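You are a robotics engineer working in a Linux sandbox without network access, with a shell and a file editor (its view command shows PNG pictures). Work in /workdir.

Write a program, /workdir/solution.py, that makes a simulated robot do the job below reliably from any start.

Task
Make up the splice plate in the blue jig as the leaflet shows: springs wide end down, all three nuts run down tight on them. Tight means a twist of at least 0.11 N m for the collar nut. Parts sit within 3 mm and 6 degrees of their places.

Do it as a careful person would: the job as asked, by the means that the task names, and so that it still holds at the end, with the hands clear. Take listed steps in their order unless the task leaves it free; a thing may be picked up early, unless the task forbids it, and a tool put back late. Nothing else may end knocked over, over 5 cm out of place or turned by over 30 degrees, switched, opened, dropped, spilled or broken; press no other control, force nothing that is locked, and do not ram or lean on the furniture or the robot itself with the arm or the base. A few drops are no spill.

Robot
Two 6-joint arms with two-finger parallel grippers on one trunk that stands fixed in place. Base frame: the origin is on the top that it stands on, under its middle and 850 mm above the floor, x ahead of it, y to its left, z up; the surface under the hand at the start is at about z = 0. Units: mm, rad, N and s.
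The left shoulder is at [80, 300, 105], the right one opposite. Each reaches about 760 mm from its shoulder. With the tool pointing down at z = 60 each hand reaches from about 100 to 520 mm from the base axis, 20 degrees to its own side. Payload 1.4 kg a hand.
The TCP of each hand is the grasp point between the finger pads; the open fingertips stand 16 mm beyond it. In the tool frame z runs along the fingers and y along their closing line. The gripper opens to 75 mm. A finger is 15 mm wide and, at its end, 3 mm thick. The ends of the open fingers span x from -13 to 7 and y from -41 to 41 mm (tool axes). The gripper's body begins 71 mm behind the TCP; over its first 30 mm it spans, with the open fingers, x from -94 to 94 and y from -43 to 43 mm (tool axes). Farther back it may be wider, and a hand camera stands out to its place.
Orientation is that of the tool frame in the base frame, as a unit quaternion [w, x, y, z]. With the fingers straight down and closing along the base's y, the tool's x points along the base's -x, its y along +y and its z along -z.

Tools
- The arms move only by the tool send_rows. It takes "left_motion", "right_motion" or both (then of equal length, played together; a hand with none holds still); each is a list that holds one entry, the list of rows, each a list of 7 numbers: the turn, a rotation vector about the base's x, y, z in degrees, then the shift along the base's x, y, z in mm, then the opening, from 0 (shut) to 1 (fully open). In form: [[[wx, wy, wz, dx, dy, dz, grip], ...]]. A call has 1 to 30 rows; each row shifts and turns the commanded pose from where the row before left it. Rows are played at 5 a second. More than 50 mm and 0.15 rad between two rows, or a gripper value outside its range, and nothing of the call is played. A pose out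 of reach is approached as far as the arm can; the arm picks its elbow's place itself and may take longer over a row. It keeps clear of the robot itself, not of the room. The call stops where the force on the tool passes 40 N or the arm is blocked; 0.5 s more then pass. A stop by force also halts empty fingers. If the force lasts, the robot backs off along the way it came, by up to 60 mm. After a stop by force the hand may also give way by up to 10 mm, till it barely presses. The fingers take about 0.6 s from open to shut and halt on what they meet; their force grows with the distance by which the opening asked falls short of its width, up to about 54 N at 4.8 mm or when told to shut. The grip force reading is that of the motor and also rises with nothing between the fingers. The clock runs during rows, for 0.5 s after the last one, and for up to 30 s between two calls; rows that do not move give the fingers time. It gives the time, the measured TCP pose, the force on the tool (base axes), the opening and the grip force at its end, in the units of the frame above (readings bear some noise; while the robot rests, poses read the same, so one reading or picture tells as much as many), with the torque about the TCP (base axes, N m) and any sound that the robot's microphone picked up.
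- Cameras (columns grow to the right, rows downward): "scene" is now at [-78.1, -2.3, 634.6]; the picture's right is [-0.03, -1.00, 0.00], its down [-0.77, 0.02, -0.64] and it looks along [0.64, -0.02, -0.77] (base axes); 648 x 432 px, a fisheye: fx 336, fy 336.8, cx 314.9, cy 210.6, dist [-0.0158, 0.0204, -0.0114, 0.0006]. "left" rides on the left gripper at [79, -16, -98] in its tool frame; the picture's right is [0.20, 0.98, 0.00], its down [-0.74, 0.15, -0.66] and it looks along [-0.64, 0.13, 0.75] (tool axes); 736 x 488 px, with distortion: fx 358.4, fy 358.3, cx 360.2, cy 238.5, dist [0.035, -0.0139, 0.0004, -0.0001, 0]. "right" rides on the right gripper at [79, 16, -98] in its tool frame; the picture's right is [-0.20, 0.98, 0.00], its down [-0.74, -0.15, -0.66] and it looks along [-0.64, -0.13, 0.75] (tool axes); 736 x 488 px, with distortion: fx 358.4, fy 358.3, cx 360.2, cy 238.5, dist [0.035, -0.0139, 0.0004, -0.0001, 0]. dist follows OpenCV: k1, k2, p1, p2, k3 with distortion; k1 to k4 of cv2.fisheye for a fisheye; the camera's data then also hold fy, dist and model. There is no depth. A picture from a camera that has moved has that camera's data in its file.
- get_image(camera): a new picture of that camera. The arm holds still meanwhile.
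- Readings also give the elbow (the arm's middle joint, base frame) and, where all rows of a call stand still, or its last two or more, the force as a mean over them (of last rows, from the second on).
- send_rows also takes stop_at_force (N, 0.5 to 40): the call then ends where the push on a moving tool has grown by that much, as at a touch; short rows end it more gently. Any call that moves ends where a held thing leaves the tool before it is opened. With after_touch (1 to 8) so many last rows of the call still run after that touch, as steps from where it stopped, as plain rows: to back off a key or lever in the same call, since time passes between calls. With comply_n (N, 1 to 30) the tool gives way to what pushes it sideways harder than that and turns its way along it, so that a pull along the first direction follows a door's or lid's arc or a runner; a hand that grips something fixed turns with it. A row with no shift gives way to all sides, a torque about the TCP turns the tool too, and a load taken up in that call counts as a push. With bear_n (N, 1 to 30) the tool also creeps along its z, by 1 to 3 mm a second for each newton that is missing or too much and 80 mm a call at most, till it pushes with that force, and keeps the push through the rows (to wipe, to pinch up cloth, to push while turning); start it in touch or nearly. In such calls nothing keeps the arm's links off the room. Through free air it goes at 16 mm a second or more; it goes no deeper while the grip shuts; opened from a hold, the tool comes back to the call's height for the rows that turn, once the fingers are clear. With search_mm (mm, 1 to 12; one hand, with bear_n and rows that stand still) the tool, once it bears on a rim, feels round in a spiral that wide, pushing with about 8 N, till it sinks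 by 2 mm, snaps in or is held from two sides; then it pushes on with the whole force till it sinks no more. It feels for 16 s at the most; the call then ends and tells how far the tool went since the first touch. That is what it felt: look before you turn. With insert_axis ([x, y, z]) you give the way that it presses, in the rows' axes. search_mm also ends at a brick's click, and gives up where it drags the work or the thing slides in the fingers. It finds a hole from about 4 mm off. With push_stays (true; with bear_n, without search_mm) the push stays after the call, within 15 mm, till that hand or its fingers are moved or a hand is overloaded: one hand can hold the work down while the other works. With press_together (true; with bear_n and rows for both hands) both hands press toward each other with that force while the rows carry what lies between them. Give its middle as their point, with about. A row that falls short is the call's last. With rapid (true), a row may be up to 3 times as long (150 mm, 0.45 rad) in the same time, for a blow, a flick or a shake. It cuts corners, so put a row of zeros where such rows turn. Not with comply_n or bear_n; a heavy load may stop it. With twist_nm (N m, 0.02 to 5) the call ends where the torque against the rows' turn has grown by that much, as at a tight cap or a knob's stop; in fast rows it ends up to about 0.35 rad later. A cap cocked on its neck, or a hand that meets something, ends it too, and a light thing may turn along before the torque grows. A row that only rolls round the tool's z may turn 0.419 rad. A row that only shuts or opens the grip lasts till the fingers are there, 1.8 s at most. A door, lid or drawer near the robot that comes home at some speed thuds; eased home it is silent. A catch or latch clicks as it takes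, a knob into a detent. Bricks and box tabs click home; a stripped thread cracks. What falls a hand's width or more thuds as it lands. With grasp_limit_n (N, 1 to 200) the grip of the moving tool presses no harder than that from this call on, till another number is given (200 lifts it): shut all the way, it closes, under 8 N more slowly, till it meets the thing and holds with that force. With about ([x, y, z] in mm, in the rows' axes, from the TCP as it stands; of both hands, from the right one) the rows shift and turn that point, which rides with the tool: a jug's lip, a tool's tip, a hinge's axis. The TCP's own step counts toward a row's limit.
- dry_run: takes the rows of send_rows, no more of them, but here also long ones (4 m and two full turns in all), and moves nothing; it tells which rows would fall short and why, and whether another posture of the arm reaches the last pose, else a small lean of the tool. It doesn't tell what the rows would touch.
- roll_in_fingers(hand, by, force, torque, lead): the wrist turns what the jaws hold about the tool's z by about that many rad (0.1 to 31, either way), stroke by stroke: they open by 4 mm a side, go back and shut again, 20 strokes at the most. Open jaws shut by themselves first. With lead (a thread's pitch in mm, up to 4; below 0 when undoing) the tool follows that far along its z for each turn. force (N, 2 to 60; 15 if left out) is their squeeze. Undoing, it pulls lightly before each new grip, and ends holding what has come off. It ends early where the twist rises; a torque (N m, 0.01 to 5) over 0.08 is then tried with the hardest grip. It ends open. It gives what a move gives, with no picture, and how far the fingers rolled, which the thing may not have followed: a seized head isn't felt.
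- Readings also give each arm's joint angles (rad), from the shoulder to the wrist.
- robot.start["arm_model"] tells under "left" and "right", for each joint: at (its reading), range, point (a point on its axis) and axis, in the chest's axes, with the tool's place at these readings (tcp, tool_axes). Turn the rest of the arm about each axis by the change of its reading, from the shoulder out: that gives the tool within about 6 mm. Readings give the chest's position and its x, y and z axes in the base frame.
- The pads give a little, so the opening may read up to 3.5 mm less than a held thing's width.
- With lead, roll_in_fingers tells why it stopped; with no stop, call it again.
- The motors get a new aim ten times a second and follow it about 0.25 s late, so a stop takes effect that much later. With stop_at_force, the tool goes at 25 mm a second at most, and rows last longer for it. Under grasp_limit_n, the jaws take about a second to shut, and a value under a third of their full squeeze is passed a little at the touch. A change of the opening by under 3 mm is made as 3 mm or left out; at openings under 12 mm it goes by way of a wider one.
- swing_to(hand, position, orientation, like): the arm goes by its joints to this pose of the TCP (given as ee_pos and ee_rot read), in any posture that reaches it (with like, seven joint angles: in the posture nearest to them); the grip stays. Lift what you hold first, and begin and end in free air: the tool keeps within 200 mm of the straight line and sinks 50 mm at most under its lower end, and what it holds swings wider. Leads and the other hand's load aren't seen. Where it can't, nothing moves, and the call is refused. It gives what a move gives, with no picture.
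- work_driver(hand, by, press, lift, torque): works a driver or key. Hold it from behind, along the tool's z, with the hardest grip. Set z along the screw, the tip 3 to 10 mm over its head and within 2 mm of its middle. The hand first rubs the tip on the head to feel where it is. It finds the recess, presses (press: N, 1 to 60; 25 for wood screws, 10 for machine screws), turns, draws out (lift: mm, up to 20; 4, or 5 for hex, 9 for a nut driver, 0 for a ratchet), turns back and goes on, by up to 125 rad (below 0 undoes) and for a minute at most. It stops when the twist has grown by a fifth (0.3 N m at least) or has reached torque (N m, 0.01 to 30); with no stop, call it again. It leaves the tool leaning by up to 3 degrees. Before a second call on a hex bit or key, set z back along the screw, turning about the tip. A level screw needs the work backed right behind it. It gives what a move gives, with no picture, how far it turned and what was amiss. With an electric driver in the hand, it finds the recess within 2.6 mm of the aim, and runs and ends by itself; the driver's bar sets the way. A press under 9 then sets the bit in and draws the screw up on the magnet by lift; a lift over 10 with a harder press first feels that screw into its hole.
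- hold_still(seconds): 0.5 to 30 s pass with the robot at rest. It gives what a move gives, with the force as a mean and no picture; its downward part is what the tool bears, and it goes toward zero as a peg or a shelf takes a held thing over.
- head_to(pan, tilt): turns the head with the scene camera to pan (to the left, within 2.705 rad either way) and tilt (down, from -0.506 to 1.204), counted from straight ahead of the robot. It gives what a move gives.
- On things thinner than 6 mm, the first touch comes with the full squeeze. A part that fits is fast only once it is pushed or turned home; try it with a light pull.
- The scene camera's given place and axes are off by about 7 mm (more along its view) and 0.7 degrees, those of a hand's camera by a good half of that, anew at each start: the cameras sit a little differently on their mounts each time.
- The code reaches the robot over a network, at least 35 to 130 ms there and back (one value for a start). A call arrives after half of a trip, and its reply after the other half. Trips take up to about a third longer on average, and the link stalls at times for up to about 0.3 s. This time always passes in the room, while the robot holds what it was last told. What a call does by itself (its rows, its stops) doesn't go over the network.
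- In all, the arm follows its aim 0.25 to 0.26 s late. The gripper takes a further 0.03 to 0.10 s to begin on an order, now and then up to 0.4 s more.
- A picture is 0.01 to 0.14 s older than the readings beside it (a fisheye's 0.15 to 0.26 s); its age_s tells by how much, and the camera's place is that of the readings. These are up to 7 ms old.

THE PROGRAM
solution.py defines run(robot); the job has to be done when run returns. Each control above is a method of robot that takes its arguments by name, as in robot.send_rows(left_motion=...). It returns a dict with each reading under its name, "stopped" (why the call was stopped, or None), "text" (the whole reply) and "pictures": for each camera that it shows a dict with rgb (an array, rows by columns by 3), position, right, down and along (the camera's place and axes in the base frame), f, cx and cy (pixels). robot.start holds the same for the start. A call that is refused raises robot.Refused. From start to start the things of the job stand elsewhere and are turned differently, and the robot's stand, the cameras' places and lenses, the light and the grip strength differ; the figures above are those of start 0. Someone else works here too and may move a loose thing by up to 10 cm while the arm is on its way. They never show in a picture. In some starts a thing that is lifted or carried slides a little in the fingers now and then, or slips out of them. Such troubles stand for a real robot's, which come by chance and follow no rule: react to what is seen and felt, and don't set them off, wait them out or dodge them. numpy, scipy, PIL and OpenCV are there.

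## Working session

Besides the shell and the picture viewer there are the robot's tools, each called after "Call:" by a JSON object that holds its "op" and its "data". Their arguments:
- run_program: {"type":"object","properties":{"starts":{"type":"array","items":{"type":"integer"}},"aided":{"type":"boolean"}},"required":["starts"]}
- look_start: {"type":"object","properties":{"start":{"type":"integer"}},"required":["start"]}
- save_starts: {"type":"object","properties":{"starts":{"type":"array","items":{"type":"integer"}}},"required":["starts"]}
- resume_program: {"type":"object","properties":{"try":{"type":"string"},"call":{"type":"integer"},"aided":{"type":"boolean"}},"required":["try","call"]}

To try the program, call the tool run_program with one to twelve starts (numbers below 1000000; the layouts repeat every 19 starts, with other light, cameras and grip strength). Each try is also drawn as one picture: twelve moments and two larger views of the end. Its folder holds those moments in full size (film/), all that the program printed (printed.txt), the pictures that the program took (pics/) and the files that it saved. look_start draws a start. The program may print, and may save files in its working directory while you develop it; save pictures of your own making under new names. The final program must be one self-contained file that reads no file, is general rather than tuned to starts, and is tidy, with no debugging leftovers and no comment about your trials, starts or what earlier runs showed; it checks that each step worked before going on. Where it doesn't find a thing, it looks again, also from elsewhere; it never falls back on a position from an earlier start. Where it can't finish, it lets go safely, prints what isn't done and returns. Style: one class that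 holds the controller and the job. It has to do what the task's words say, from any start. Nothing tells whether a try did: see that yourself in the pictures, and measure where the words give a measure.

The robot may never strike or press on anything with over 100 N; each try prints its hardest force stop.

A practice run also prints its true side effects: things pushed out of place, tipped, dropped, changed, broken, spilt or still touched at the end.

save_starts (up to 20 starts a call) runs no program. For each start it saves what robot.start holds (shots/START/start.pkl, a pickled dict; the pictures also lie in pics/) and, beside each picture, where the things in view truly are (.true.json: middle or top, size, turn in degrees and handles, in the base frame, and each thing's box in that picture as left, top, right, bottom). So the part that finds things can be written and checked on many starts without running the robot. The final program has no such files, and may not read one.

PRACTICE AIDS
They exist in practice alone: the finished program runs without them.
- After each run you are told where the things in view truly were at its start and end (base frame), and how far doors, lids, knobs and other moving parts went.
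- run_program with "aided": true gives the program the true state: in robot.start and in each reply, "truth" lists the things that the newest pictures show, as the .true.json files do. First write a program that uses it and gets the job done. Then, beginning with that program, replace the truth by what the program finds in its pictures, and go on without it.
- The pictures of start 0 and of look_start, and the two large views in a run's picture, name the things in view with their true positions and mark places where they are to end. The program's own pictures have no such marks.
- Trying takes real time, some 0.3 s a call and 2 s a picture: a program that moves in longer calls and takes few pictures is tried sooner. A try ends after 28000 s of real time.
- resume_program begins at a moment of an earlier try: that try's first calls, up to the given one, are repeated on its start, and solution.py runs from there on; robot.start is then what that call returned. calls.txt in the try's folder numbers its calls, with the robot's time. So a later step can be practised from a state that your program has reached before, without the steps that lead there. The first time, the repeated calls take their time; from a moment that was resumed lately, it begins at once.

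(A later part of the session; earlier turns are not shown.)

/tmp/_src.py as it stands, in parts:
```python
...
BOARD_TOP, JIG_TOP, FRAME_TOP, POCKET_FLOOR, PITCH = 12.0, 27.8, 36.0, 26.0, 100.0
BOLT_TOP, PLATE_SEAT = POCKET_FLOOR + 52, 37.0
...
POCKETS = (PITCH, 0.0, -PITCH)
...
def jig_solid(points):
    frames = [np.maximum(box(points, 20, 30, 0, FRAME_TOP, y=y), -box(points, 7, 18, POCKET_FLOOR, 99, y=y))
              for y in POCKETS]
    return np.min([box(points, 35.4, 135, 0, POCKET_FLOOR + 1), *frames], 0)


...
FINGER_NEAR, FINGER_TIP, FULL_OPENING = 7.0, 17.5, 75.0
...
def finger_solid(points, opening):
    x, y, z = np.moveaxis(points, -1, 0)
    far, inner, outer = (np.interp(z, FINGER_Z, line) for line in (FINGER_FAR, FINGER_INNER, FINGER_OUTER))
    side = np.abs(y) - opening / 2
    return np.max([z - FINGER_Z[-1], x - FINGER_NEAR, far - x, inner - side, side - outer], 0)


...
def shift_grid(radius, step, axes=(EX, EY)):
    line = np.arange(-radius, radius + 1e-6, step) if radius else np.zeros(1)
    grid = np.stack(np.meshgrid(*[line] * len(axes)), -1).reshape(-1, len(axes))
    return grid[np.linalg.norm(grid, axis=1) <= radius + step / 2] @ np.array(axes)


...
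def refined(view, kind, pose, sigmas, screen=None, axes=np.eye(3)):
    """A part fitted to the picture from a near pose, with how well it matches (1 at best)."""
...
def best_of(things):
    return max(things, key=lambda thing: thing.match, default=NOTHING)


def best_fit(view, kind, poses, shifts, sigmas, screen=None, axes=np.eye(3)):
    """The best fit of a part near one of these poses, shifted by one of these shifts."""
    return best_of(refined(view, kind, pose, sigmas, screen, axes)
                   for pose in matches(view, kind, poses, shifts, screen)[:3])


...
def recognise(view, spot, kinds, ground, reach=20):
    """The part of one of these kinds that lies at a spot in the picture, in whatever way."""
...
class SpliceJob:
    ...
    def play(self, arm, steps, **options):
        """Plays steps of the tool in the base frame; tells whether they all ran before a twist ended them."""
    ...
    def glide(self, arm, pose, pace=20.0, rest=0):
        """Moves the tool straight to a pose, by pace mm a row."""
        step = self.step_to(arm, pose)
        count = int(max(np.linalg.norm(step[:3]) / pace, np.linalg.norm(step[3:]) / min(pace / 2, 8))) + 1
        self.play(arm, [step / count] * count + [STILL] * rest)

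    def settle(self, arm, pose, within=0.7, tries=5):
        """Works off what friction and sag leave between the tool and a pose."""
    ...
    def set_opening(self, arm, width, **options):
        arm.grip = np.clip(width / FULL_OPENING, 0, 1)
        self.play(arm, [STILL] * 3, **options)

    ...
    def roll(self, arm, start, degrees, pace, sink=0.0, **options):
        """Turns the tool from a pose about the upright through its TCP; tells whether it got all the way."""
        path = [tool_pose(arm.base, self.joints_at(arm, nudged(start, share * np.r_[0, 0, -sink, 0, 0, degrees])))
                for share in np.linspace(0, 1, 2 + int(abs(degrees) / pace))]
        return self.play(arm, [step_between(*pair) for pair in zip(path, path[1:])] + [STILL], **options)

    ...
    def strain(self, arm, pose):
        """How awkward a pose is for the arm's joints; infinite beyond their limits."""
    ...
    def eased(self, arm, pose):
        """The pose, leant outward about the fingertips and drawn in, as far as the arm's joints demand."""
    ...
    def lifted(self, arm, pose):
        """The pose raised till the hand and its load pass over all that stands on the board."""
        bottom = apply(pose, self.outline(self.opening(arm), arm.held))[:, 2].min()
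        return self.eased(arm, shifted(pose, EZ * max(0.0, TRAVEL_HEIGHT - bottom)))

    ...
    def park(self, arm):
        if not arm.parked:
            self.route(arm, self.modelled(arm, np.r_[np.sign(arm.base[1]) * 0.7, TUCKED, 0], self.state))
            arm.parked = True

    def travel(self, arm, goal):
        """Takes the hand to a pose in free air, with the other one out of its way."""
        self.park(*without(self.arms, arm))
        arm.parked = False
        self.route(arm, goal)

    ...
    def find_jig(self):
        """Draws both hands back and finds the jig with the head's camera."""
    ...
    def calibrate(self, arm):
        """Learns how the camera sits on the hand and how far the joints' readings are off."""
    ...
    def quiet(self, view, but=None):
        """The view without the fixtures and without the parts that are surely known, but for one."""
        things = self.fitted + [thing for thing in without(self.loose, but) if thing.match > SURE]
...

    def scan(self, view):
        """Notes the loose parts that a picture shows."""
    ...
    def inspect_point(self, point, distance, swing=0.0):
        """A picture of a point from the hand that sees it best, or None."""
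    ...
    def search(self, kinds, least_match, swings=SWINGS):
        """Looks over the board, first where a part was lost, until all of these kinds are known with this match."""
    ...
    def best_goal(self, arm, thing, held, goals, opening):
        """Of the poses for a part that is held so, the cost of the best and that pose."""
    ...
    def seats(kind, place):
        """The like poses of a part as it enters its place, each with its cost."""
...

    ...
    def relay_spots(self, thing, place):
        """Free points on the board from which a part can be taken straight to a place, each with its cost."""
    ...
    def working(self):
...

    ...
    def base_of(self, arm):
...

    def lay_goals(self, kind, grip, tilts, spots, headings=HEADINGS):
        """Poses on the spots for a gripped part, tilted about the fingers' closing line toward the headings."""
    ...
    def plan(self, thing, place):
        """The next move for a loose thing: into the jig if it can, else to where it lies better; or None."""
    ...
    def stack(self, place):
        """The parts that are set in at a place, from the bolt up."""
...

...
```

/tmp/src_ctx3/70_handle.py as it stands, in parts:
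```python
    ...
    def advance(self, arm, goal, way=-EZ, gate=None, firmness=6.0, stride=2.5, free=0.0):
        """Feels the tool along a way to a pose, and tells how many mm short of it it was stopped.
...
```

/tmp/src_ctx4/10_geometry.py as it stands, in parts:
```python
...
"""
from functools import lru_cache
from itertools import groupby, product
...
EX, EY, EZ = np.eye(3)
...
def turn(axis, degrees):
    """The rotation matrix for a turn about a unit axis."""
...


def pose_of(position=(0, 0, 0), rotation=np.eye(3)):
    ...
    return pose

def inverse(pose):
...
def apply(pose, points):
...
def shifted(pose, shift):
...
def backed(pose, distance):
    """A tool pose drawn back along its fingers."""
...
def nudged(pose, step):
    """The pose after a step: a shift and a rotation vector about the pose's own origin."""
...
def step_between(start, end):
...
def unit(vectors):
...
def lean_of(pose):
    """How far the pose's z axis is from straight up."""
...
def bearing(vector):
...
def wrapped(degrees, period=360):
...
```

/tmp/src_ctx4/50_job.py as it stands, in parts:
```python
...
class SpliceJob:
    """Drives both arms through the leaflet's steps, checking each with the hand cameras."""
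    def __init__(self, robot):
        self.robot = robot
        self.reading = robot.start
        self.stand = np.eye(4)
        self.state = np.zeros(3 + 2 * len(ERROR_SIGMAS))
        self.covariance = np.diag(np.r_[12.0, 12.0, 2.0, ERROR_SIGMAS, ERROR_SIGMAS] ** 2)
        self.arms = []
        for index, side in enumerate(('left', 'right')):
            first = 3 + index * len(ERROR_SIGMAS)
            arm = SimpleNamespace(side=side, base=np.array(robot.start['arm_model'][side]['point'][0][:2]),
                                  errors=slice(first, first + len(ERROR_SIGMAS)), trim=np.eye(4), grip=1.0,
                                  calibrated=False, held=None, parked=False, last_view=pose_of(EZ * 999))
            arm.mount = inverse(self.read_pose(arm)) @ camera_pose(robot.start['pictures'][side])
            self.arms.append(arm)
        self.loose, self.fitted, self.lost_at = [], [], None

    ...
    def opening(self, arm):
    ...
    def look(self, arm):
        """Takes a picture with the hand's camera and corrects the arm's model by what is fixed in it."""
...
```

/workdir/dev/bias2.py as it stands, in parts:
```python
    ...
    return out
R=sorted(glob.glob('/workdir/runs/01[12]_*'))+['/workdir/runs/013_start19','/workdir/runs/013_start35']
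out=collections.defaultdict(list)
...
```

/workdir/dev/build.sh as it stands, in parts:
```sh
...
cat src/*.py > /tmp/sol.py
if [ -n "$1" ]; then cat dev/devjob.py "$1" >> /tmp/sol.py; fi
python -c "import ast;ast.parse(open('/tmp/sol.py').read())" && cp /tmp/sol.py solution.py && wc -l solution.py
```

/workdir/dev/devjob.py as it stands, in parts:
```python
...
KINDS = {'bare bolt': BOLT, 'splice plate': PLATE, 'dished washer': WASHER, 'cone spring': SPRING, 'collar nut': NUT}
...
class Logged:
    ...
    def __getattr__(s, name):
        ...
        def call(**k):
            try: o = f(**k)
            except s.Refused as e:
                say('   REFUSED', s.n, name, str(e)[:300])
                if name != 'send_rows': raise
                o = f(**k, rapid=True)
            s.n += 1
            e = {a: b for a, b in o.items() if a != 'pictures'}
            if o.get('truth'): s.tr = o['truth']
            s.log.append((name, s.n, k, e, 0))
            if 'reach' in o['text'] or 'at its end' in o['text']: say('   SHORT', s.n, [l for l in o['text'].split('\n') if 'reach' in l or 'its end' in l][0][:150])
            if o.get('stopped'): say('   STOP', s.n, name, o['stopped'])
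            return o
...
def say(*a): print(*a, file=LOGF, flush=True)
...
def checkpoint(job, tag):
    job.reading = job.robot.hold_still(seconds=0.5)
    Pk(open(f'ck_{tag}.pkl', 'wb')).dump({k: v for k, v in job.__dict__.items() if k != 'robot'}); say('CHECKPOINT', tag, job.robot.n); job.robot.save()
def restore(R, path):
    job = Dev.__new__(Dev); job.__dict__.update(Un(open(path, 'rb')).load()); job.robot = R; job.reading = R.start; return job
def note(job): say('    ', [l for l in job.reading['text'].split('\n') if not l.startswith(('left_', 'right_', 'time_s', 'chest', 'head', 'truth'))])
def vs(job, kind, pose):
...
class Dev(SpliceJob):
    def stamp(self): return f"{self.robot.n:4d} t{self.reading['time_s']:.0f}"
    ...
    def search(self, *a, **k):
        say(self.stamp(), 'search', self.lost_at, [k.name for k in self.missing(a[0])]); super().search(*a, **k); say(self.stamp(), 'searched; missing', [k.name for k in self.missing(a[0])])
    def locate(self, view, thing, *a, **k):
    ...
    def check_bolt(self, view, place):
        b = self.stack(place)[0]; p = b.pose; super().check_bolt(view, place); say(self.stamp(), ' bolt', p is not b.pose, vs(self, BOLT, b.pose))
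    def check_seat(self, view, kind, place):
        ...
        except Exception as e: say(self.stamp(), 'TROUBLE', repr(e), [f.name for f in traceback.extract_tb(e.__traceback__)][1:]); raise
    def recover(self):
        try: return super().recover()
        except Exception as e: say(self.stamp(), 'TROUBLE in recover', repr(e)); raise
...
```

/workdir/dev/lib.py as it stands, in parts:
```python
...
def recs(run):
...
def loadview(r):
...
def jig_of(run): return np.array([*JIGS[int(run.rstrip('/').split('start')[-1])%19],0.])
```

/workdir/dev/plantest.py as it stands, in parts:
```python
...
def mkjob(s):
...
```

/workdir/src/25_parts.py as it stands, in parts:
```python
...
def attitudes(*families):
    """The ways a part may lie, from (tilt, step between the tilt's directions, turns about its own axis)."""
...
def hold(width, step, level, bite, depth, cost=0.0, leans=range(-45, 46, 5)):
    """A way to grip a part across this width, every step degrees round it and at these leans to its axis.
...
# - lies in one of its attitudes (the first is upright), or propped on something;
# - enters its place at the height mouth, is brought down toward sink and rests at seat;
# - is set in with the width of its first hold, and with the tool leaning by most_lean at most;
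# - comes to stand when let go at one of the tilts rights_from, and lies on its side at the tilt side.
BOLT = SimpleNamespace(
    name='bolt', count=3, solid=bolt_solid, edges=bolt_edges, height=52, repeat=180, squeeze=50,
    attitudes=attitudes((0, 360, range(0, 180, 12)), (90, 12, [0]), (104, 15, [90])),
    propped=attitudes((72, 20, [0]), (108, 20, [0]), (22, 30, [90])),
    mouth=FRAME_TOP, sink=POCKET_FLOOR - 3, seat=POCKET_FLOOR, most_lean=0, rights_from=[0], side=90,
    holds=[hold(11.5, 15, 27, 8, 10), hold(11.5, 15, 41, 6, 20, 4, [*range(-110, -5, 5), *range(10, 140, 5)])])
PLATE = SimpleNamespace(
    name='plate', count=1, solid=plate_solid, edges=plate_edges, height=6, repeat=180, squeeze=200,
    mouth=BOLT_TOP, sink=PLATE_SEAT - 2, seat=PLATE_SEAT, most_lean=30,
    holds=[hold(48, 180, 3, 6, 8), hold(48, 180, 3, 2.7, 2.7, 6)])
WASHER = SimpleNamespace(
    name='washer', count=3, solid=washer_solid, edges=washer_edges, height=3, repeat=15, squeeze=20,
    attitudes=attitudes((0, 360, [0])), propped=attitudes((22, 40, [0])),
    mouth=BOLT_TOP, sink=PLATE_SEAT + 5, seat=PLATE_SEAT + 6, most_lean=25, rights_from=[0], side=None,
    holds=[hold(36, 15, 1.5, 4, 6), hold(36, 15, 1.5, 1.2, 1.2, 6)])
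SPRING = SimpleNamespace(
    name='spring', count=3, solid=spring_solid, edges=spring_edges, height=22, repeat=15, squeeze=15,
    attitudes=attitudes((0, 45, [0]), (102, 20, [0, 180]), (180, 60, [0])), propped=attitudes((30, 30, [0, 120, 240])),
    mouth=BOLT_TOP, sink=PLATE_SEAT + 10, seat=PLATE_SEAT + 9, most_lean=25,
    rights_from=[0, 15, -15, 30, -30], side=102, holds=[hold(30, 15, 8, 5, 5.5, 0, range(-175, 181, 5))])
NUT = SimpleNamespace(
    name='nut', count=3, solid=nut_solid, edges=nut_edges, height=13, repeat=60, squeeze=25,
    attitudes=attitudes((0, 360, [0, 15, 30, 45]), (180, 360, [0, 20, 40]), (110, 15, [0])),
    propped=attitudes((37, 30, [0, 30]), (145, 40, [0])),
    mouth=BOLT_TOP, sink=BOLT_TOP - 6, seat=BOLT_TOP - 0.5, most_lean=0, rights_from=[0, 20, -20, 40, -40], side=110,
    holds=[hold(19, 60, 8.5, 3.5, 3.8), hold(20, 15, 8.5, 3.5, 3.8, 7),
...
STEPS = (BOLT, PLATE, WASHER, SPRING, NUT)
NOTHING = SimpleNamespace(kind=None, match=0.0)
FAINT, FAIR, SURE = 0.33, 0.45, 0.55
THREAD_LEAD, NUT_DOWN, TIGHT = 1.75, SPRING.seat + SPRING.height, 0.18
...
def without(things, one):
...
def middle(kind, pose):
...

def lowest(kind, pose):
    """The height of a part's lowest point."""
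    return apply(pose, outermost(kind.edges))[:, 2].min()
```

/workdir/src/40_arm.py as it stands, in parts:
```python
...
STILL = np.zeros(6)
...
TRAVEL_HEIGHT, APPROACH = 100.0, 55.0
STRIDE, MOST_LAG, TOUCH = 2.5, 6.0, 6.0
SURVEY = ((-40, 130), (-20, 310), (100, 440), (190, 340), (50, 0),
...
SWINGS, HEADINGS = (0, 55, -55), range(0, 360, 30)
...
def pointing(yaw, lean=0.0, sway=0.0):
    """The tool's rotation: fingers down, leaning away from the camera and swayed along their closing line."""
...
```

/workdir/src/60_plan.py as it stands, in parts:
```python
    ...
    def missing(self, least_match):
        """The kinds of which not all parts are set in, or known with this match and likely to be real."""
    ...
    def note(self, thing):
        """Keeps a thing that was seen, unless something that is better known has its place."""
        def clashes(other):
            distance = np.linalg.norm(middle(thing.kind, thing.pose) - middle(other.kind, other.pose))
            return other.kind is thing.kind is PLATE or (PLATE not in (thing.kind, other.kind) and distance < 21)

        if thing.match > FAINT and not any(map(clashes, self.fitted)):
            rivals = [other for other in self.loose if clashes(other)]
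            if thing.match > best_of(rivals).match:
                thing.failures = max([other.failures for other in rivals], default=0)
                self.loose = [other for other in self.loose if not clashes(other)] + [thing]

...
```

```bash
cd /workdir && mv src/70_handle.py /tmp/70_handle_old.py && cat > src/70_measure.py <<'EOF'

    # --------------------------------------------------------------------------------- measuring

    @staticmethod
    def refit(view, thing):
        """A loose thing fitted anew, near to where and how it was last seen."""
        kind, upright = thing.kind, lean_of(thing.pose) < 8
        if kind is PLATE or not upright:
            poses = [nudged(thing.pose, np.r_[0, 0, 0, 0, 0, yaw]) for yaw in (-4, 0, 4)]
        else:
            poses = [pose_of(thing.pose[:3, 3], rotation) for rotation in kind.attitudes[0]]
        tilt = 0.7 if upright else 4
        return best_fit(view, kind, poses, shift_grid(13, 1), (3, 3, 2, tilt, tilt, 15))

    def locate(self, view, thing, doubt=False):
        """Measures a loose thing in a close picture; in doubt, also how it may lie otherwise."""
        kind, on_jig = thing.kind, jig_solid(thing.pose[:3, 3] * [1, 1, 0]) < 0
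        rest = view if kind is PLATE or on_jig else self.quiet(view, thing)
        best = self.refit(rest, thing)
        if kind is not PLATE and (doubt or best.match < SURE) and best.match < (FAIR if on_jig else 0.75):
            other = recognise(self.quiet(view, thing), middle(kind, thing.pose), [kind], self.ground, 16)
            best = other if other.match > best.match + 0.02 else best
        if best.match < FAINT:
            self.loose, self.lost_at = without(self.loose, thing), thing.pose[:3, 3]
            self.scan(view)
            raise RuntimeError(f'the {kind.name} is no longer where it was seen')
        thing.pose, thing.match = best.pose, best.match

    def check_load(self, view):
        """Measures how the held part lies in the fingers, in which it may have slid or swung."""
        arm, tool = view.arm, view.tool
        kind, pose = arm.held.kind, tool @ arm.held.pose
        bare = SimpleNamespace(**{**vars(view), 'clear': np.ones_like(view.clear)})
        others = self.screen(arm, tool, arm.held)

        def screen(points):
            return np.minimum(finger_solid(apply(inverse(tool), points), view.opening) - 0.8, others(points))

        across, pad = tool[:3, 1], backed(tool, 3 - FINGER_TIP)
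        down = unit(-EZ + across[2] * across)
        axes = np.array([np.cross(across, down), across, down]).T
        sigmas = (2, 0.5, 1.5, 0.7, 2.5, 4 if kind in (BOLT, SPRING) else 0.7)
        depths, yaws, aside = (range(-6, 25, 3), (-20, 0, 20), 2.8) if kind is BOLT else (range(-6, 10, 3), [0], 7)
        best = refined(bare, kind, pose, sigmas, screen, axes)
        for pitches, margin in (([0], 0.04), ([-4, 4] if kind is PLATE else [-14, 14], 0.07)):
            starts = [nudged(pad, np.r_[depth * down, pitch * across]) @ inverse(pad) @ pose
                      @ pose_of(rotation=turn(EZ, yaw)) for depth, pitch, yaw in product(depths, pitches, yaws)]
            other = best_fit(bare, kind, starts, shift_grid(aside, 0.7, [axes[:, 0]]), sigmas, screen, axes)
            best = other if other.match > max(best.match + margin, FAINT) else best
        arm.held.match = best.match
        if best.match > 0.25:
            arm.held.pose = inverse(tool) @ best.pose

    def check_bolt(self, view, place):
        """Measures where the tip of the bolt at a place is, by what shows of it above the other parts."""
        bolt, *above = [thing for thing in self.fitted if thing.place == place or thing.kind is PLATE]
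        top = max(thing.kind.seat + thing.kind.height for thing in above)
        others = self.screen(view.arm, view.tool, bolt)
        upright = pose_of((*bolt.pose[:2, 3], BOLT.seat), turn(EZ, 90))
        fit = refined(view, BOLT, upright, (1.2, 1.2, 0.3, 0.3, 0.3, 2),
                      lambda points: np.minimum(others(points), points[..., 2] - top - 1))
        if fit.match > 0.3:
            bolt.pose = fit.pose
        return apply(bolt.pose, EZ * BOLT.height)[:2]

    def check_seat(self, view, kind, place):
        """The part of this kind as a picture shows it at a place: on its seat, or stuck on its way there."""
        screen, rotations = self.screen(view.arm, view.tool), [turn(EZ, 90)]
        if kind in (SPRING, NUT):
            rotations = kind.attitudes[0]
        heights = np.arange(kind.seat, NUT_DOWN - 1, -2.5) if kind is NUT else [kind.seat]
        poses = [pose_of((0, place, height), rotation) for height, rotation in product(heights, rotations)]
        sigmas = (2, 2, 1.5 if kind is NUT else 0.3, 0.7, 0.7, 15 if len(rotations) > 1 else 2)
        seated = best_fit(view, kind, poses, shift_grid(2 if kind in (BOLT, NUT) else 5, 0.7), sigmas, screen)
        if kind is not BOLT:
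            return seated
        poses = [nudged(pose_of((0, place, height), turn(EZ, 90)), np.r_[0, 0, 0, turn_step])
                 for height, turn_step in product((FRAME_TOP - 4, FRAME_TOP), shift_grid(20, 10))]
        stuck = best_fit(view, kind, poses, shift_grid(4, 1), (2, 2, 1, 4, 4, 6), screen)
        return stuck if stuck.match > seated.match + 0.06 else seated

    def inspect_place(self, kind, place, seen=NOTHING):
        """The best sight of a part of this kind at a place, from as many sides as it takes."""
        for swing in SWINGS:
            view = seen.match < FAIR and self.inspect_point(np.array([0, place, kind.seat + 10]), 190, swing)
            if view:
                seen = best_of([seen, self.check_seat(view, kind, place)])
        return seen
EOF
cat > src/75_handle.py <<'EOF'

    # ---------------------------------------------------------------------------------- handling

    def approach(self, thing, place):
        """Brings a hand over a loose thing and measures it; returns the move that is planned for it."""
        for visit in range(5):
            move = self.plan(thing, place)
            if move:
                arm, above = move.grip.arm, backed(thing.pose @ move.grip.pose, APPROACH)
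                step = step_between(self.tool(arm), self.eased(arm, above))
                arm.grip = min(1.0, move.grip.opening / FULL_OPENING)
                if visit and np.linalg.norm(step[:3]) < 20 and np.linalg.norm(step[3:]) < 12:
                    return move
                self.travel(arm, above)
                view = self.look(arm)
            else:
                view = visit < 2 and self.inspect_point(middle(thing.kind, thing.pose), 210, SWINGS[visit])
            if not view:
                break
            self.locate(view, thing, doubt=visit == 0)
        raise RuntimeError(f'the {thing.kind.name} cannot be gripped where it lies')

    def take(self, thing, grip):
        """Closes the hand on a loose thing that it is over."""
        arm, kind, before = grip.arm, thing.kind, thing.pose
        self.glide(arm, backed(before @ grip.pose, kind.height - grip.hold.level + grip.hold.bite + 6), 8, rest=1)
        self.locate(self.look(arm), thing)
        goal = pose_of(middle(kind, thing.pose) - middle(kind, before)) @ before @ grip.pose
        beyond = 3.5 if grip.hold.bite < 3 else 0.0
        if self.advance(arm, backed(goal, -beyond), goal[:3, 2], free=4 + beyond) > 8:
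            raise RuntimeError(f'the fingers met something on their way to the {kind.name}')
        held = inverse(self.tool(arm)) @ thing.pose
        held[1, 3] -= apply(held, EZ * grip.hold.level)[1]
        self.set_opening(arm, 0, grasp_limit_n=kind.squeeze)
        if abs(self.opening(arm) - grip.hold.width) > 3.5:
            raise RuntimeError(f'the fingers closed badly on the {kind.name}')
        arm.held = SimpleNamespace(kind=kind, pose=held, width=self.opening(arm), grip=grip, home=thing.pose,
                                   failures=thing.failures)
        self.loose = without(self.loose, thing)

    def lift(self, arm, height=30.0):
        self.glide(arm, self.eased(arm, shifted(self.tool(arm), EZ * height)), 6)

    def withdraw(self, arm, wider=14.0):
        """Opens the fingers and draws the hand back along them."""
        self.set_opening(arm, self.opening(arm) + wider)
        self.glide(arm, backed(self.tool(arm), 25), 6)
        self.glide(arm, self.eased(arm, backed(self.tool(arm), APPROACH - 25)), 10, rest=1)

    def let_go(self, arm):
        """Leaves the held thing where it is, among the loose ones, and returns it."""
        thing, arm.held = arm.held, None
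        thing.pose, thing.match = self.tool(arm) @ thing.pose, 1.0
        self.loose.append(thing)
        self.withdraw(arm)
        return thing

    def lay_down(self, arm, goals):
        """Sets the held part down at the best of these poses, else where it came from."""
        self.check_load(self.look(arm))
        _, goal = self.best_goal(arm, arm.held, arm.held.pose, goals, self.opening(arm) + 12)
        goal = arm.held.home if goal is None else goal
        self.travel(arm, shifted(goal, EZ * 40) @ inverse(arm.held.pose))
        self.check_load(self.look(arm))
        self.glide(arm, shifted(goal, EZ * 14) @ inverse(arm.held.pose), 8)
        for _ in range(3):
            if self.advance(arm, shifted(goal, EZ * -12) @ inverse(arm.held.pose)) < 18:
                break
        thing = self.let_go(arm)
        self.locate(self.look(arm), thing, doubt=True)

    def face(self, arm, place):
        """Chooses which way round the held part goes into its place."""
        kind = arm.held.kind
        _, seat = self.best_goal(arm, arm.held, arm.held.pose, self.seats(kind, place), self.opening(arm) + 12)
        if seat is None:
            raise RuntimeError(f'the {kind.name} lies awkwardly in the fingers')
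        arm.held.facing = seat[:3, :3]

    @staticmethod
    def over(arm, spot, height):
        """The tool's pose that holds its part upright over a spot, with its underside at a height."""
        return pose_of((*spot, height), arm.held.facing) @ inverse(arm.held.pose)

    def underside(self, arm):
        return (self.tool(arm) @ arm.held.pose)[2, 3]

    def wriggle(self, arm):
        """Presses the held part lightly, and circles and twists it, so that it slips off a rim that it sticks on."""
        start, share = self.underside(arm), np.linspace(0, 1, 25)
        swell, angle, zero = np.sin(np.pi * share), 4 * np.pi * share, np.zeros(25)
        path = np.c_[2.8 * swell * np.cos(angle), 2.8 * swell * np.sin(angle), -PRESS * np.minimum(1, 5 * share),
                     zero, zero, arm.held.kind.twist * swell * np.sin(1.5 * angle)]
        self.play(arm, [*np.diff(path, axis=0), STILL])
        self.play(arm, [np.r_[0, 0, 0.8 * max(0.0, PRESS + self.underside(arm) - start), 0, 0, 0]])

    def enter(self, arm, place):
        """Brings the held part over its place and feels it into the pocket or onto the bolt."""
        kind, spot = arm.held.kind, (0, place)
        self.travel(arm, self.over(arm, spot, kind.mouth + 32))
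        view = self.look(arm)
        self.check_load(view)
        if kind not in (BOLT, PLATE):
            spot = self.check_bolt(view, place)
        for aim in np.add(spot, ((0, 0), (0, 0), (1.5, 0), (-1.5, 0), (0, 1.5), (0, -1.5))):
            self.advance(arm, self.over(arm, aim, kind.mouth + 7), free=3)
            self.check_load(self.look(arm))
            inside = self.over(arm, aim, kind.mouth - 6)
            if self.advance(arm, inside, gate=7.5, press=kind is NUT) > 2 and kind is not NUT:
                self.wriggle(arm)
                self.advance(arm, inside, gate=np.inf)
            if self.underside(arm) < entry_height(kind):
                return
            self.glide(arm, self.over(arm, aim, kind.mouth + 16), 6)
        raise RuntimeError(f'the {kind.name} does not enter its place')

    def lower(self, arm, place):
        """Brings a part that has entered its place down on the middle of its seat."""
        kind, spot = arm.held.kind, (0, place)
        gate = np.inf if kind in (BOLT, PLATE) else None
        if kind is not BOLT:
            self.advance(arm, self.over(arm, spot, kind.seat + 7), gate=gate, free=3)
            self.check_load(self.look(arm))
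            self.settle(arm, self.over(arm, spot, max(self.underside(arm), kind.seat + 4)), 0.6, 4)
        for allowance in (3, 4.5, 4.5):
            self.advance(arm, self.over(arm, spot, kind.seat - 10), gate=gate)
            # The fingertips reach below a washer, and touch the plate before it does.
            bottom = apply(self.tool(arm), EZ * FINGER_TIP)[2] if kind is WASHER else self.underside(arm)
            if bottom < kind.seat + allowance:
                if kind is BOLT:
                    self.settle(arm, self.over(arm, spot, bottom + 0.4), 0.6, 4)
                return
            if gate:
                self.wriggle(arm)
        raise RuntimeError(f'the {kind.name} does not go down to its seat')

    def release(self, arm, place):
        """Lets go of a part on its seat, and measures how it sits there."""
        thing = self.let_go(arm)
        kind = thing.kind
        seen = self.inspect_place(kind, place, self.check_seat(self.look(arm), kind, place))
        if seen.match > FAINT:
            thing.pose = seen.pose
        elif kind is BOLT:
            self.loose, self.lost_at = without(self.loose, thing), thing.pose[:3, 3]
            raise RuntimeError('the bolt has not stayed in its pocket')
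        else:
            thing.pose[2, 3] = kind.seat
        return thing
EOF
cat > src/80_nuts.py <<'EOF'

    # ------------------------------------------------------------------------- running nuts down

    def stroke_limits(self, arm, place):
        """The highest and the lowest yaw of the tool between which the arm can turn a nut at a place."""
        spot = np.array([0, place, BOLT_TOP + 15])
        yaws = bearing(spot - self.base_of(arm)) + np.arange(-140, 141, 2)
        runs = groupby(yaws, lambda yaw: self.strain(arm, pose_of(spot, pointing(yaw))) < np.inf)
        longest = max((list(run) for free, run in runs if free), key=len)
        return longest[-1] - 2, longest[0] + 2

    def check_nut(self, view, nut, place):
        """Measures a nut on its bolt."""
        poses = [pose_of((0, place, nut.pose[2, 3] + rise), rotation)
                 for rotation, rise in product(NUT.attitudes[0], (-1.5, 1.5))]
        fit = best_fit(view, NUT, poses, shift_grid(2.5, 0.7), (1, 1, 2, 0.7, 0.7, 15))
        if fit.match < FAINT:
            raise RuntimeError('the nut is no longer on its bolt')
        nut.pose = fit.pose

    def regrip(self, arm, nut, place, yaw, highest, squeeze):
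        """Opens the fingers, goes back from a yaw as far as the arm can, and grips the nut's flats at a new yaw."""
        def over(heading):
            flats = NUT.holds[0]
            return pose_of(apply(nut.pose, EZ * flats.level) + EZ * (FINGER_TIP - flats.bite), pointing(heading))

        def on_flats(heading):
            return min(highest, heading - wrapped(heading - bearing(nut.pose[:3, 0]), NUT.repeat))

        self.set_opening(arm, 36)
        start = on_flats(highest - 18)
        self.roll(arm, over(yaw), start - yaw, 16)
        self.check_nut(self.look(arm), nut, place)
        start = on_flats(start)
        self.settle(arm, over(start), 1.0, 3)
        self.set_opening(arm, 0, grasp_limit_n=squeeze)
        if abs(self.opening(arm) - NUT.holds[0].width) > 3.5:
            raise RuntimeError('the fingers closed badly on the nut')
        return start

    def run_down(self, arm, place):
        """Screws the held nut down, stroke by stroke, until it is down and resists a slow turn as well."""
        def yaw_near(expected):
            return expected + wrapped(bearing(-self.tool(arm)[:3, 0]) - expected)

        highest, lowest_yaw = self.stroke_limits(arm, place)
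        nut, arm.held = arm.held, None
        nut.pose = self.tool(arm) @ nut.pose
        self.lost_at = nut.pose[:3, 3]
        yaw, run, stalls = yaw_near((highest + lowest_yaw) / 2), 0.0, 0
        for _ in range(24):
            degrees = max(lowest_yaw - yaw, -60 if stalls else -360)
            sink = -degrees / 360 * THREAD_LEAD + (1.5 if 0 < run < 700 else 0)
            stalls = 0 if self.roll(arm, self.tool(arm), degrees, 4 if stalls else 16, sink, twist_nm=TIGHT) \
                else stalls + 1
            turned = yaw_near(yaw + degrees / 2) - yaw
            nut.pose, run = nudged(nut.pose, np.r_[0, 0, turned / 360 * THREAD_LEAD, 0, 0, turned]), run - turned
            if stalls >= 2 and (run > 1500 or nut.pose[2, 3] < NUT_DOWN + 3):
                self.withdraw(arm)
                self.lost_at = None
                return nut
            yaw = self.regrip(arm, nut, place, yaw + turned, highest, 40 if stalls else 15)
        raise RuntimeError('the nut does not run down')
EOF
cat > src/85_job.py <<'EOF'

    # ----------------------------------------------------------------------------------- the job

    def next_part(self, kind, place):
        """The loose part to go on with: one that is at the place already, else the most promising."""
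        def candidates():
            return [thing for thing in self.loose if thing.kind is kind]

        def away(thing):
            return np.linalg.norm(thing.pose[:2, 3] - (0, place)) > 25

        if self.lost_at is not None and np.linalg.norm(self.lost_at[:2] - (0, place)) < 60:
            seen = self.inspect_place(kind, place)
            if seen.match > FAIR:
                self.loose.append(seen)
        if self.lost_at is not None or all(thing.failures == 3 for thing in candidates()):
            self.search([kind], FAINT)
        if not candidates():
            raise RuntimeError(f'no {kind.name} was found')
        return min(candidates(), key=lambda thing: (away(thing), thing.failures, thing.match < FAIR, -thing.pose[1, 3]))

    def attempt(self, kind, place):
        """Moves one part of a kind toward its place; tells whether it now sits there."""
        thing = self.next_part(kind, place)
        if not sits(thing, place):
            thing.failures += 1
            move = self.approach(thing, place)
            arm, entered = move.grip.arm, has_entered(thing, place)
            self.take(thing, move.grip)
            if not move.direct:
                arm.held.failures -= 2
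                self.lift(arm)
                self.lay_down(arm, move.goals)
                return False
            self.face(arm, place)
            if not entered:
                self.lift(arm)
                self.enter(arm, place)
            if kind is NUT:
                thing = self.run_down(arm, place)
            else:
                self.lower(arm, place)
                thing = self.release(arm, place)
                if not sits(thing, place):
                    return False
        thing.place = place
        self.loose = without(self.loose, thing)
        self.fitted.append(thing)
        return True

    def recover(self, place):
        """After trouble, sets down what a hand still holds and draws the hands up."""
        for arm in self.arms:
            if arm.held:
                kind, goals = arm.held.kind, []
                self.glide(arm, self.lifted(arm, self.tool(arm)), 8)
                if kind is not PLATE:
                    spots = self.relay_spots(SimpleNamespace(kind=kind, pose=arm.held.home), place)
                    goals = self.lay_goals(kind, arm.held.grip, kind.rights_from, spots)
                self.lay_down(arm, goals)
            elif not arm.parked and self.tool(arm)[2, 3] < TRAVEL_HEIGHT + 10:
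                self.withdraw(arm, 12 if arm.grip == 0 else 0)

    def fit(self, kind, place):
        """Gets one part to its place, in spite of troubles on the way."""
        trouble = None
        for _ in range(14):
            try:
                if trouble:
                    self.recover(place)
                trouble = None
                if self.attempt(kind, place):
                    return
            except self.troubles as error:
                trouble = error
        raise RuntimeError(trouble or f'the {kind.name} does not come to sit at its place')

    def stand_clear(self):
        """Leaves both hands empty and away from the work."""
        with suppress(*self.troubles):
            if any(arm.held or not arm.parked for arm in self.arms):
                self.recover(0.0)
        for arm in self.arms:
            with suppress(*self.troubles):
                if arm.held:
                    self.advance(arm, shifted(self.tool(arm), -EZ * self.tool(arm)[2, 3]))
                    self.let_go(arm)
                self.park(arm)

    def work(self):
        """Does the whole job, and says how it ended."""
        try:
            self.find_jig()
            for arm in self.arms:
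                self.calibrate(arm)
            self.search(STEPS, FAIR, swings=[0])
            for kind in STEPS:
                for place in POCKETS if kind.count > 1 else [0.0]:
                    self.fit(kind, place)
        except self.troubles as error:
            print(f'Stopped, as {error}.')
        self.stand_clear()
        undone = [(kind, kind.count - sum(thing.kind is kind for thing in self.fitted)) for kind in STEPS]
        if any(count for _, count in undone):
            print('Not fitted:', ', '.join(f'{count} x {kind.name}' for kind, count in undone if count))
        else:
            print('The splice plate is made up and its three nuts are tight.')


def run(robot):
    SpliceJob(robot).work()
EOF
python - <<'EOF'
def sub(path, old, new, count=1):
    s = open(path).read()
    assert s.count(old) >= 1, (path, old[:60])
    open(path, 'w').write(s.replace(old, new, count))
sub('src/10_geometry.py', 'from functools import', 'from contextlib import suppress\nfrom functools import')
sub('src/50_job.py', "        self.reading = robot.start\n", "        self.troubles = (RuntimeError, ValueError, cv2.error, robot.Refused)\n        self.reading = robot.start\n")
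sub('src/40_arm.py', "STRIDE, MOST_LAG, TOUCH = 2.5, 6.0, 6.0", "STRIDE, PRESS, MOST_LAG, TOUCH = 2.5, 4.0, 6.0, 6.0")
p = 'src/25_parts.py'
sub(p, "# - enters its place at the height mouth, is brought down toward sink and rests at seat;\n",
       "# - enters its place at the height mouth, twisted to and fro by twist if it sticks, and rests at seat;\n")
sub(p, "mouth=FRAME_TOP, sink=POCKET_FLOOR - 3, seat", "mouth=FRAME_TOP, twist=4, seat")
sub(p, "mouth=BOLT_TOP, sink=PLATE_SEAT - 2, seat", "mouth=BOLT_TOP, twist=0.7, seat")
sub(p, "mouth=BOLT_TOP, sink=PLATE_SEAT + 5, seat", "mouth=BOLT_TOP, twist=0, seat")
sub(p, "mouth=BOLT_TOP, sink=PLATE_SEAT + 10, seat", "mouth=BOLT_TOP, twist=0, seat")
sub(p, "mouth=BOLT_TOP, sink=BOLT_TOP - 6, seat", "mouth=BOLT_TOP, twist=0, seat")
sub(p, '''def lowest(kind, pose):''', '''def entry_height(kind):
    """The height of a part's underside below which its pocket or bolt holds it."""
    return max(kind.mouth - 4, kind.seat + 4.5)


def has_entered(thing, place):
    x, y, z = thing.pose[:3, 3]
    return lean_of(thing.pose) < 6 and np.hypot(x, y - place) < 7 and z < entry_height(thing.kind)


def sits(thing, place):
    """Whether a part other than a nut is home; one that was put right before may be a little farther off."""
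    x, y, z = thing.pose[:3, 3]
    return (thing.kind is not NUT and has_entered(thing, place) and z < thing.kind.seat + 3
            and np.hypot(x, y - place) < 1.4 + 0.35 * max(1, thing.failures))


def lowest(kind, pose):''')
EOF
grep -n "def gap" -A3 src/10_geometry.py; grep -n "gap(" src/*.py
```

```text
78:def gap(first, second):
79-    """The level distance between two poses."""
80-    return np.linalg.norm(first[:2, 3] - second[:2, 3])
81-
src/10_geometry.py:78:def gap(first, second):
src/60_plan.py:85:        if gap(self.tool(arm), goal) > 80:
```

```bash
cd /workdir && python - <<'EOF'
def sub(path, old, new, count=1):
    s = open(path).read()
    assert s.count(old) >= 1, (path, old[:60])
    open(path, 'w').write(s.replace(old, new, count))
sub('src/70_measure.py', "jig_solid(thing.pose[:3, 3] * [1, 1, 0]) < 0", "jig_solid(np.r_[thing.pose[:2, 3], BOARD_TOP]) < 0")
p = 'src/75_handle.py'
s = open(p).read(); a = s.index('    def face('); b = s.index('    @staticmethod\n    def over(')
open(p, 'w').write(s[:a] + s[b:])
sub(p, '''        kind, spot = arm.held.kind, (0, place)
        self.travel(arm, self.over(arm, spot, kind.mouth + 32))
''', '''        kind, spot = arm.held.kind, (0, place)
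        _, seat = self.best_goal(arm, arm.held, arm.held.pose, self.seats(kind, place), self.opening(arm) + 12)
        if seat is None:
            raise RuntimeError(f'the {kind.name} lies awkwardly in the fingers')
        arm.held.facing = seat[:3, :3]
        self.travel(arm, self.over(arm, spot, kind.mouth + 32))
''')
sub(p, '''        arm.held = SimpleNamespace(kind=kind, pose=held, width=self.opening(arm), grip=grip, home=thing.pose,
                                   failures=thing.failures)
''', '''        yaw = bearing(thing.pose[:3, 0])
        arm.held = SimpleNamespace(kind=kind, pose=held, width=self.opening(arm), grip=grip, home=thing.pose,
                                   facing=turn(EZ, yaw - wrapped(yaw - 90, kind.repeat)), failures=thing.failures)
''')
p = 'src/85_job.py'
sub(p, "            self.face(arm, place)\n", "")
sub(p, '''        thing.place = place
        self.loose = without(self.loose, thing)
''', '''        thing.place = place
        self.loose = [other for other in self.loose if not clash(thing, other)]
''')
sub(p, '''            if any(arm.held or not arm.parked for arm in self.arms):
                self.recover(0.0)
''', '''            self.recover(0.0)
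''')
sub(p, '''                self.calibrate(arm)
''', '''                self.calibrate(arm)
            if not self.working():
                raise RuntimeError('neither hand camera finds the jig')
''')
p = 'src/60_plan.py'
sub(p, '''        def clashes(other):
            distance = np.linalg.norm(middle(thing.kind, thing.pose) - middle(other.kind, other.pose))
            return other.kind is thing.kind is PLATE or (PLATE not in (thing.kind, other.kind) and distance < 21)

        if thing.match > FAINT and not any(map(clashes, self.fitted)):
            rivals = [other for other in self.loose if clashes(other)]
''', '''        if thing.match > FAINT and not any(clash(thing, other) for other in self.fitted):
            rivals = [other for other in self.loose if clash(thing, other)]
''')
sub(p, "if not clashes(other)] + [thing]", "if not clash(thing, other)] + [thing]")
sub('src/25_parts.py', '''def entry_height(kind):''', '''def clash(thing, other):
    """Whether two things that were seen cannot both be there."""
    if PLATE in (thing.kind, other.kind):
        return thing.kind is other.kind
    return np.linalg.norm(middle(thing.kind, thing.pose) - middle(other.kind, other.pose)) < 21


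def entry_height(kind):''')
sub('src/80_nuts.py', '''            stalls = 0 if self.roll(arm, self.tool(arm), degrees, 4 if stalls else 16, sink, twist_nm=TIGHT) \\
                else stalls + 1
            turned = yaw_near(yaw + degrees / 2) - yaw
''', '''            ran = self.roll(arm, self.tool(arm), degrees, 4 if stalls else 16, sink, twist_nm=TIGHT)
            turned, stalls = yaw_near(yaw + degrees / 2) - yaw, 0 if ran else stalls + 1
''')
p = 'dev/devjob.py'
sub(p, '''        say(self.stamp(), 'search', self.lost_at, [k.name for k in self.missing(a[0])]); super().search(*a, **k); say(self.stamp(), 'searched; missing', [k.name for k in self.missing(a[0])])''',
 '''        say(self.stamp(), 'search', self.lost_at, [k.name for k in self.missing(a[1])]); super().search(*a, **k); say(self.stamp(), 'searched; missing', [k.name for k in self.missing(a[1])])''')
sub(p, '''        b = self.stack(place)[0]; p = b.pose; super().check_bolt(view, place); say(self.stamp(), ' bolt', p is not b.pose, vs(self, BOLT, b.pose))''',
 '''        b = [t for t in self.fitted if t.place == place][0]; p = b.pose; o = super().check_bolt(view, place); say(self.stamp(), ' bolt', p is not b.pose, vs(self, BOLT, b.pose)); return o
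    def wriggle(self, arm):
        z = self.underside(arm); super().wriggle(arm); say(self.stamp(), ' WRIGGLE %.1f -> %.1f' % (z, self.underside(arm)))''')
sub(p, '''    def recover(self):
        try: return super().recover()''', '''    def recover(self, place):
        try: return super().recover(place)''')
sub(p, "            if o.get('stopped'): say(", "            if 'ound' in o['text'].replace('round', '').replace('found', ''): say('   SOUND', s.n, [l for l in o['text'].split('\\n') if 'ound' in l][0][:150])\n            if o.get('stopped'): say(")
EOF
cd dev; export OMP_NUM_THREADS=1 OPENBLAS_NUM_THREADS=1
cat > scan2.py <<'EOF'
# scan2.py runs... : replays the first search's views through scan and lists what is wrong
from plantest import *
from multiprocessing import Pool
def work(run):
    s=int(run.split('start')[-1])%19; job=mkjob(s); J=jig_of(run); job.loose=[]; t0=time.process_time(); o=[run]; T={}; n=0
    V=recs(run)
    for r in V:
        if r['tag'] not in('survey','inspect_point','calibrate'): break
        for t in r['truth'] or []:
            if t['name'] in KINDS: T[tuple(np.round(t['centre']))]=t
        if r['tag']!='calibrate' and job.missing(FAIR): job.scan(loadview(r)); n+=1
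    o[0]+=' views %d cpu %.0f missing %s'%(n,time.process_time()-t0,[k.name for k in job.missing(FAIR)])
    for th in sorted(job.loose,key=lambda t:t.kind.name):
        c=middle(th.kind,th.pose); t=min(T.values(),key=lambda t:np.linalg.norm(t['centre']-J-c)); e=c-(t['centre']-J)
        ok=KINDS[t['name']] is th.kind and np.linalg.norm(e)<8 and abs(lean_of(th.pose)-t['tilt'])<10
        if not ok or th.match<.5 or t['tilt']>3: o.append(f"  {'ok ' if ok else 'BAD'} {th.kind.name} {th.match:.2f} {c.round()} lean {lean_of(th.pose):.0f} | {t['name']} {t['tilt']} e {e.round()}")
    for t in T.values():
        if min(np.linalg.norm(t['centre']-J-middle(th.kind,th.pose)) for th in job.loose)>15: o.append(f"  UNSEEN {t['name']} {t['centre']-J} {t['tilt']}")
    return '\n'.join(o)
cv2.setNumThreads(1)
print('\n'.join(Pool(2).map(work,[r for a in sys.argv[1:] for r in sorted(glob.glob(f'/workdir/runs/{a}*')) if os.path.exists(r+'/views.pkl')],1)))
EOF
time python scan2.py 009 013 | sed 's#/workdir/runs/##'
```

```text
multiprocessing.pool.RemoteTraceback: 
"""
Traceback (most recent call last):
  File "/workdir/dev/scan2.py", line 5, in work
    s=int(run.split('start')[-1])%19; job=mkjob(s); J=jig_of(run); job.loose=[]; t0=time.process_time(); o=[run]; T={}; n=0
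                                          ~~~~~^^^
  File "/workdir/dev/plantest.py", line 14, in mkjob
    job=SpliceJob(SimpleNamespace(start=st)); job.stand=pose_of(-np.array([*JIGS[s],0.]))
  File "/tmp/_src.py", line 885, in __init__
    self.troubles = (RuntimeError, ValueError, cv2.error, robot.Refused)
                                                          ^^^^^^^^^^^^^
AttributeError: 'types.SimpleNamespace' object has no attribute 'Refused'
"""

The above exception was the direct cause of the following exception:

Traceback (most recent call last):
  File "/workdir/dev/scan2.py", line 21, in <module>
    print('\n'.join(Pool(2).map(work,[r for a in sys.argv[1:] for r in sorted(glob.glob(f'/workdir/runs/{a}*')) if os.path.exists(r+'/views.pkl')],1)))
                    ~~~~~~~~~~~^^^^^^^^^^^^^^^^^^^^^^^^^^^^^^^^^^^^^^^^^^^^^^^^^^^^^^^^^^^^^^^^^^^^^^^^^^^^^^^^^^^^^^^^^^^^^^^^^^^^^^^^^^^^^^^^^^^^^^
AttributeError: 'types.SimpleNamespace' object has no attribute 'Refused'

real	0m0.635s
user	0m0.517s
sys	0m0.071s
```

```bash
cd /workdir/dev; export OMP_NUM_THREADS=1 OPENBLAS_NUM_THREADS=1
sed -i 's/SimpleNamespace(start=st)/SimpleNamespace(start=st,Refused=KeyError)/' plantest.py
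sed -i "s/if k != 'robot'/if k not in ('robot', 'troubles')/; s/job.robot = R; job.reading = R.start;/job.robot = R; job.troubles = (RuntimeError, ValueError, cv2.error, R.Refused); job.reading = R.start;/" devjob.py
time python scan2.py 009 013 | sed 's#/workdir/runs/##'
```

```text
009_start1 views 0 cpu 0 missing ['bolt', 'plate', 'washer', 'spring', 'nut']
009_start11 views 0 cpu 0 missing ['bolt', 'plate', 'washer', 'spring', 'nut']
009_start13 views 0 cpu 0 missing ['bolt', 'plate', 'washer', 'spring', 'nut']
009_start18 views 0 cpu 0 missing ['bolt', 'plate', 'washer', 'spring', 'nut']
009_start5 views 0 cpu 0 missing ['bolt', 'plate', 'washer', 'spring', 'nut']
009_start8 views 0 cpu 0 missing ['bolt', 'plate', 'washer', 'spring', 'nut']
013_start19 views 8 cpu 34 missing []
  ok  bolt 0.45 [-55. 231.  38.] lean 1 | bare bolt 0 e [1. 1. 0.]
  BAD bolt 0.42 [-53. 345.  25.] lean 103 | bare bolt 0 e [ 21.  31. -13.]
013_start20 views 8 cpu 34 missing []
  ok  bolt 0.57 [189. 453.   6.] lean 92 | bare bolt 90 e [ 1.  1. -0.]
  ok  spring 0.53 [ 117. -441.   16.] lean 28 | cone spring 27 e [ 2. -2. -1.]
013_start24 views 8 cpu 33 missing ['bolt']
  ok  bolt 0.50 [-57. 339.  38.] lean 0 | bare bolt 0 e [-0.  2. -0.]
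  BAD bolt 0.43 [199. 346.  25.] lean 102 | bare bolt 0 e [ 38.  19. -13.]
  BAD bolt 0.36 [183. 338.  38.] lean 0 | bare bolt 0 e [22. 11.  0.]
  BAD washer 0.46 [305. 220.   8.] lean 23 | bare bolt 0 e [ 144. -107.  -30.]
  UNSEEN bare bolt [161. 327.  38.] 0
013_start27 views 10 cpu 29 missing ['washer']
  ok  nut 0.54 [ 140. -435.   13.] lean 34 | collar nut 36 e [ 2. -0.  0.]
  BAD plate 0.63 [  7. 316.  17.] lean 1 | splice plate 0 e [  7.  23. -10.]
  UNSEEN splice plate [  0. 293.  27.] 0
  UNSEEN dished washer [   0. -255.   23.] 0
  UNSEEN dished washer [   0. -320.   23.] 0
  UNSEEN dished washer [   0. -385.   23.] 0
013_start30 views 12 cpu 22 missing ['bolt']
  ok  bolt 0.39 [-68. 222.  38.] lean 0 | bare bolt 0 e [ 1.  1. -0.]
  ok  bolt 0.41 [194. 285.  38.] lean 0 | bare bolt 0 e [ 2. -0.  0.]
  ok  bolt 0.50 [165. 480.   6.] lean 91 | bare bolt 90 e [ 1.  2. -0.]
  ok  nut 0.64 [ 123. -461.    6.] lean 180 | collar nut 180 e [ 0. -1. -1.]
013_start32 views 8 cpu 29 missing []
  ok  bolt 0.55 [163. 467.   6.] lean 89 | bare bolt 90 e [1. 1. 0.]
  BAD bolt 0.35 [ 114. -203.   25.] lean 104 | collar nut 0 e [-3. 40.  6.]
  BAD spring 0.64 [  61. -253.   23.] lean 0 | cone spring 0 e [-9.  2. -0.]
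013_start35 views 9 cpu 23 missing []
  ok  nut 0.49 [ 215. -434.   13.] lean 40 | collar nut 40 e [ 2. -0.  0.]
  BAD spring 0.53 [ 105. -440.   13.] lean 104 | cone spring 28 e [ 5. -1. -4.]
013_start37 views 10 cpu 25 missing ['spring']
  ok  bolt 0.50 [145. 235.  38.] lean 0 | bare bolt 0 e [ 1. -0. -0.]
  BAD bolt 0.44 [231. 205.  25.] lean 104 | bare bolt 0 e [ 87. -30. -13.]
  ok  nut 0.59 [ 221. -460.    6.] lean 179 | collar nut 180 e [ 2. -0. -1.]
  ok  spring 0.43 [  74. -438.   17.] lean 29 | cone spring 29 e [ 0.  0. -0.]
real	2m1.739s
user	3m48.387s
sys	0m0.882s
```

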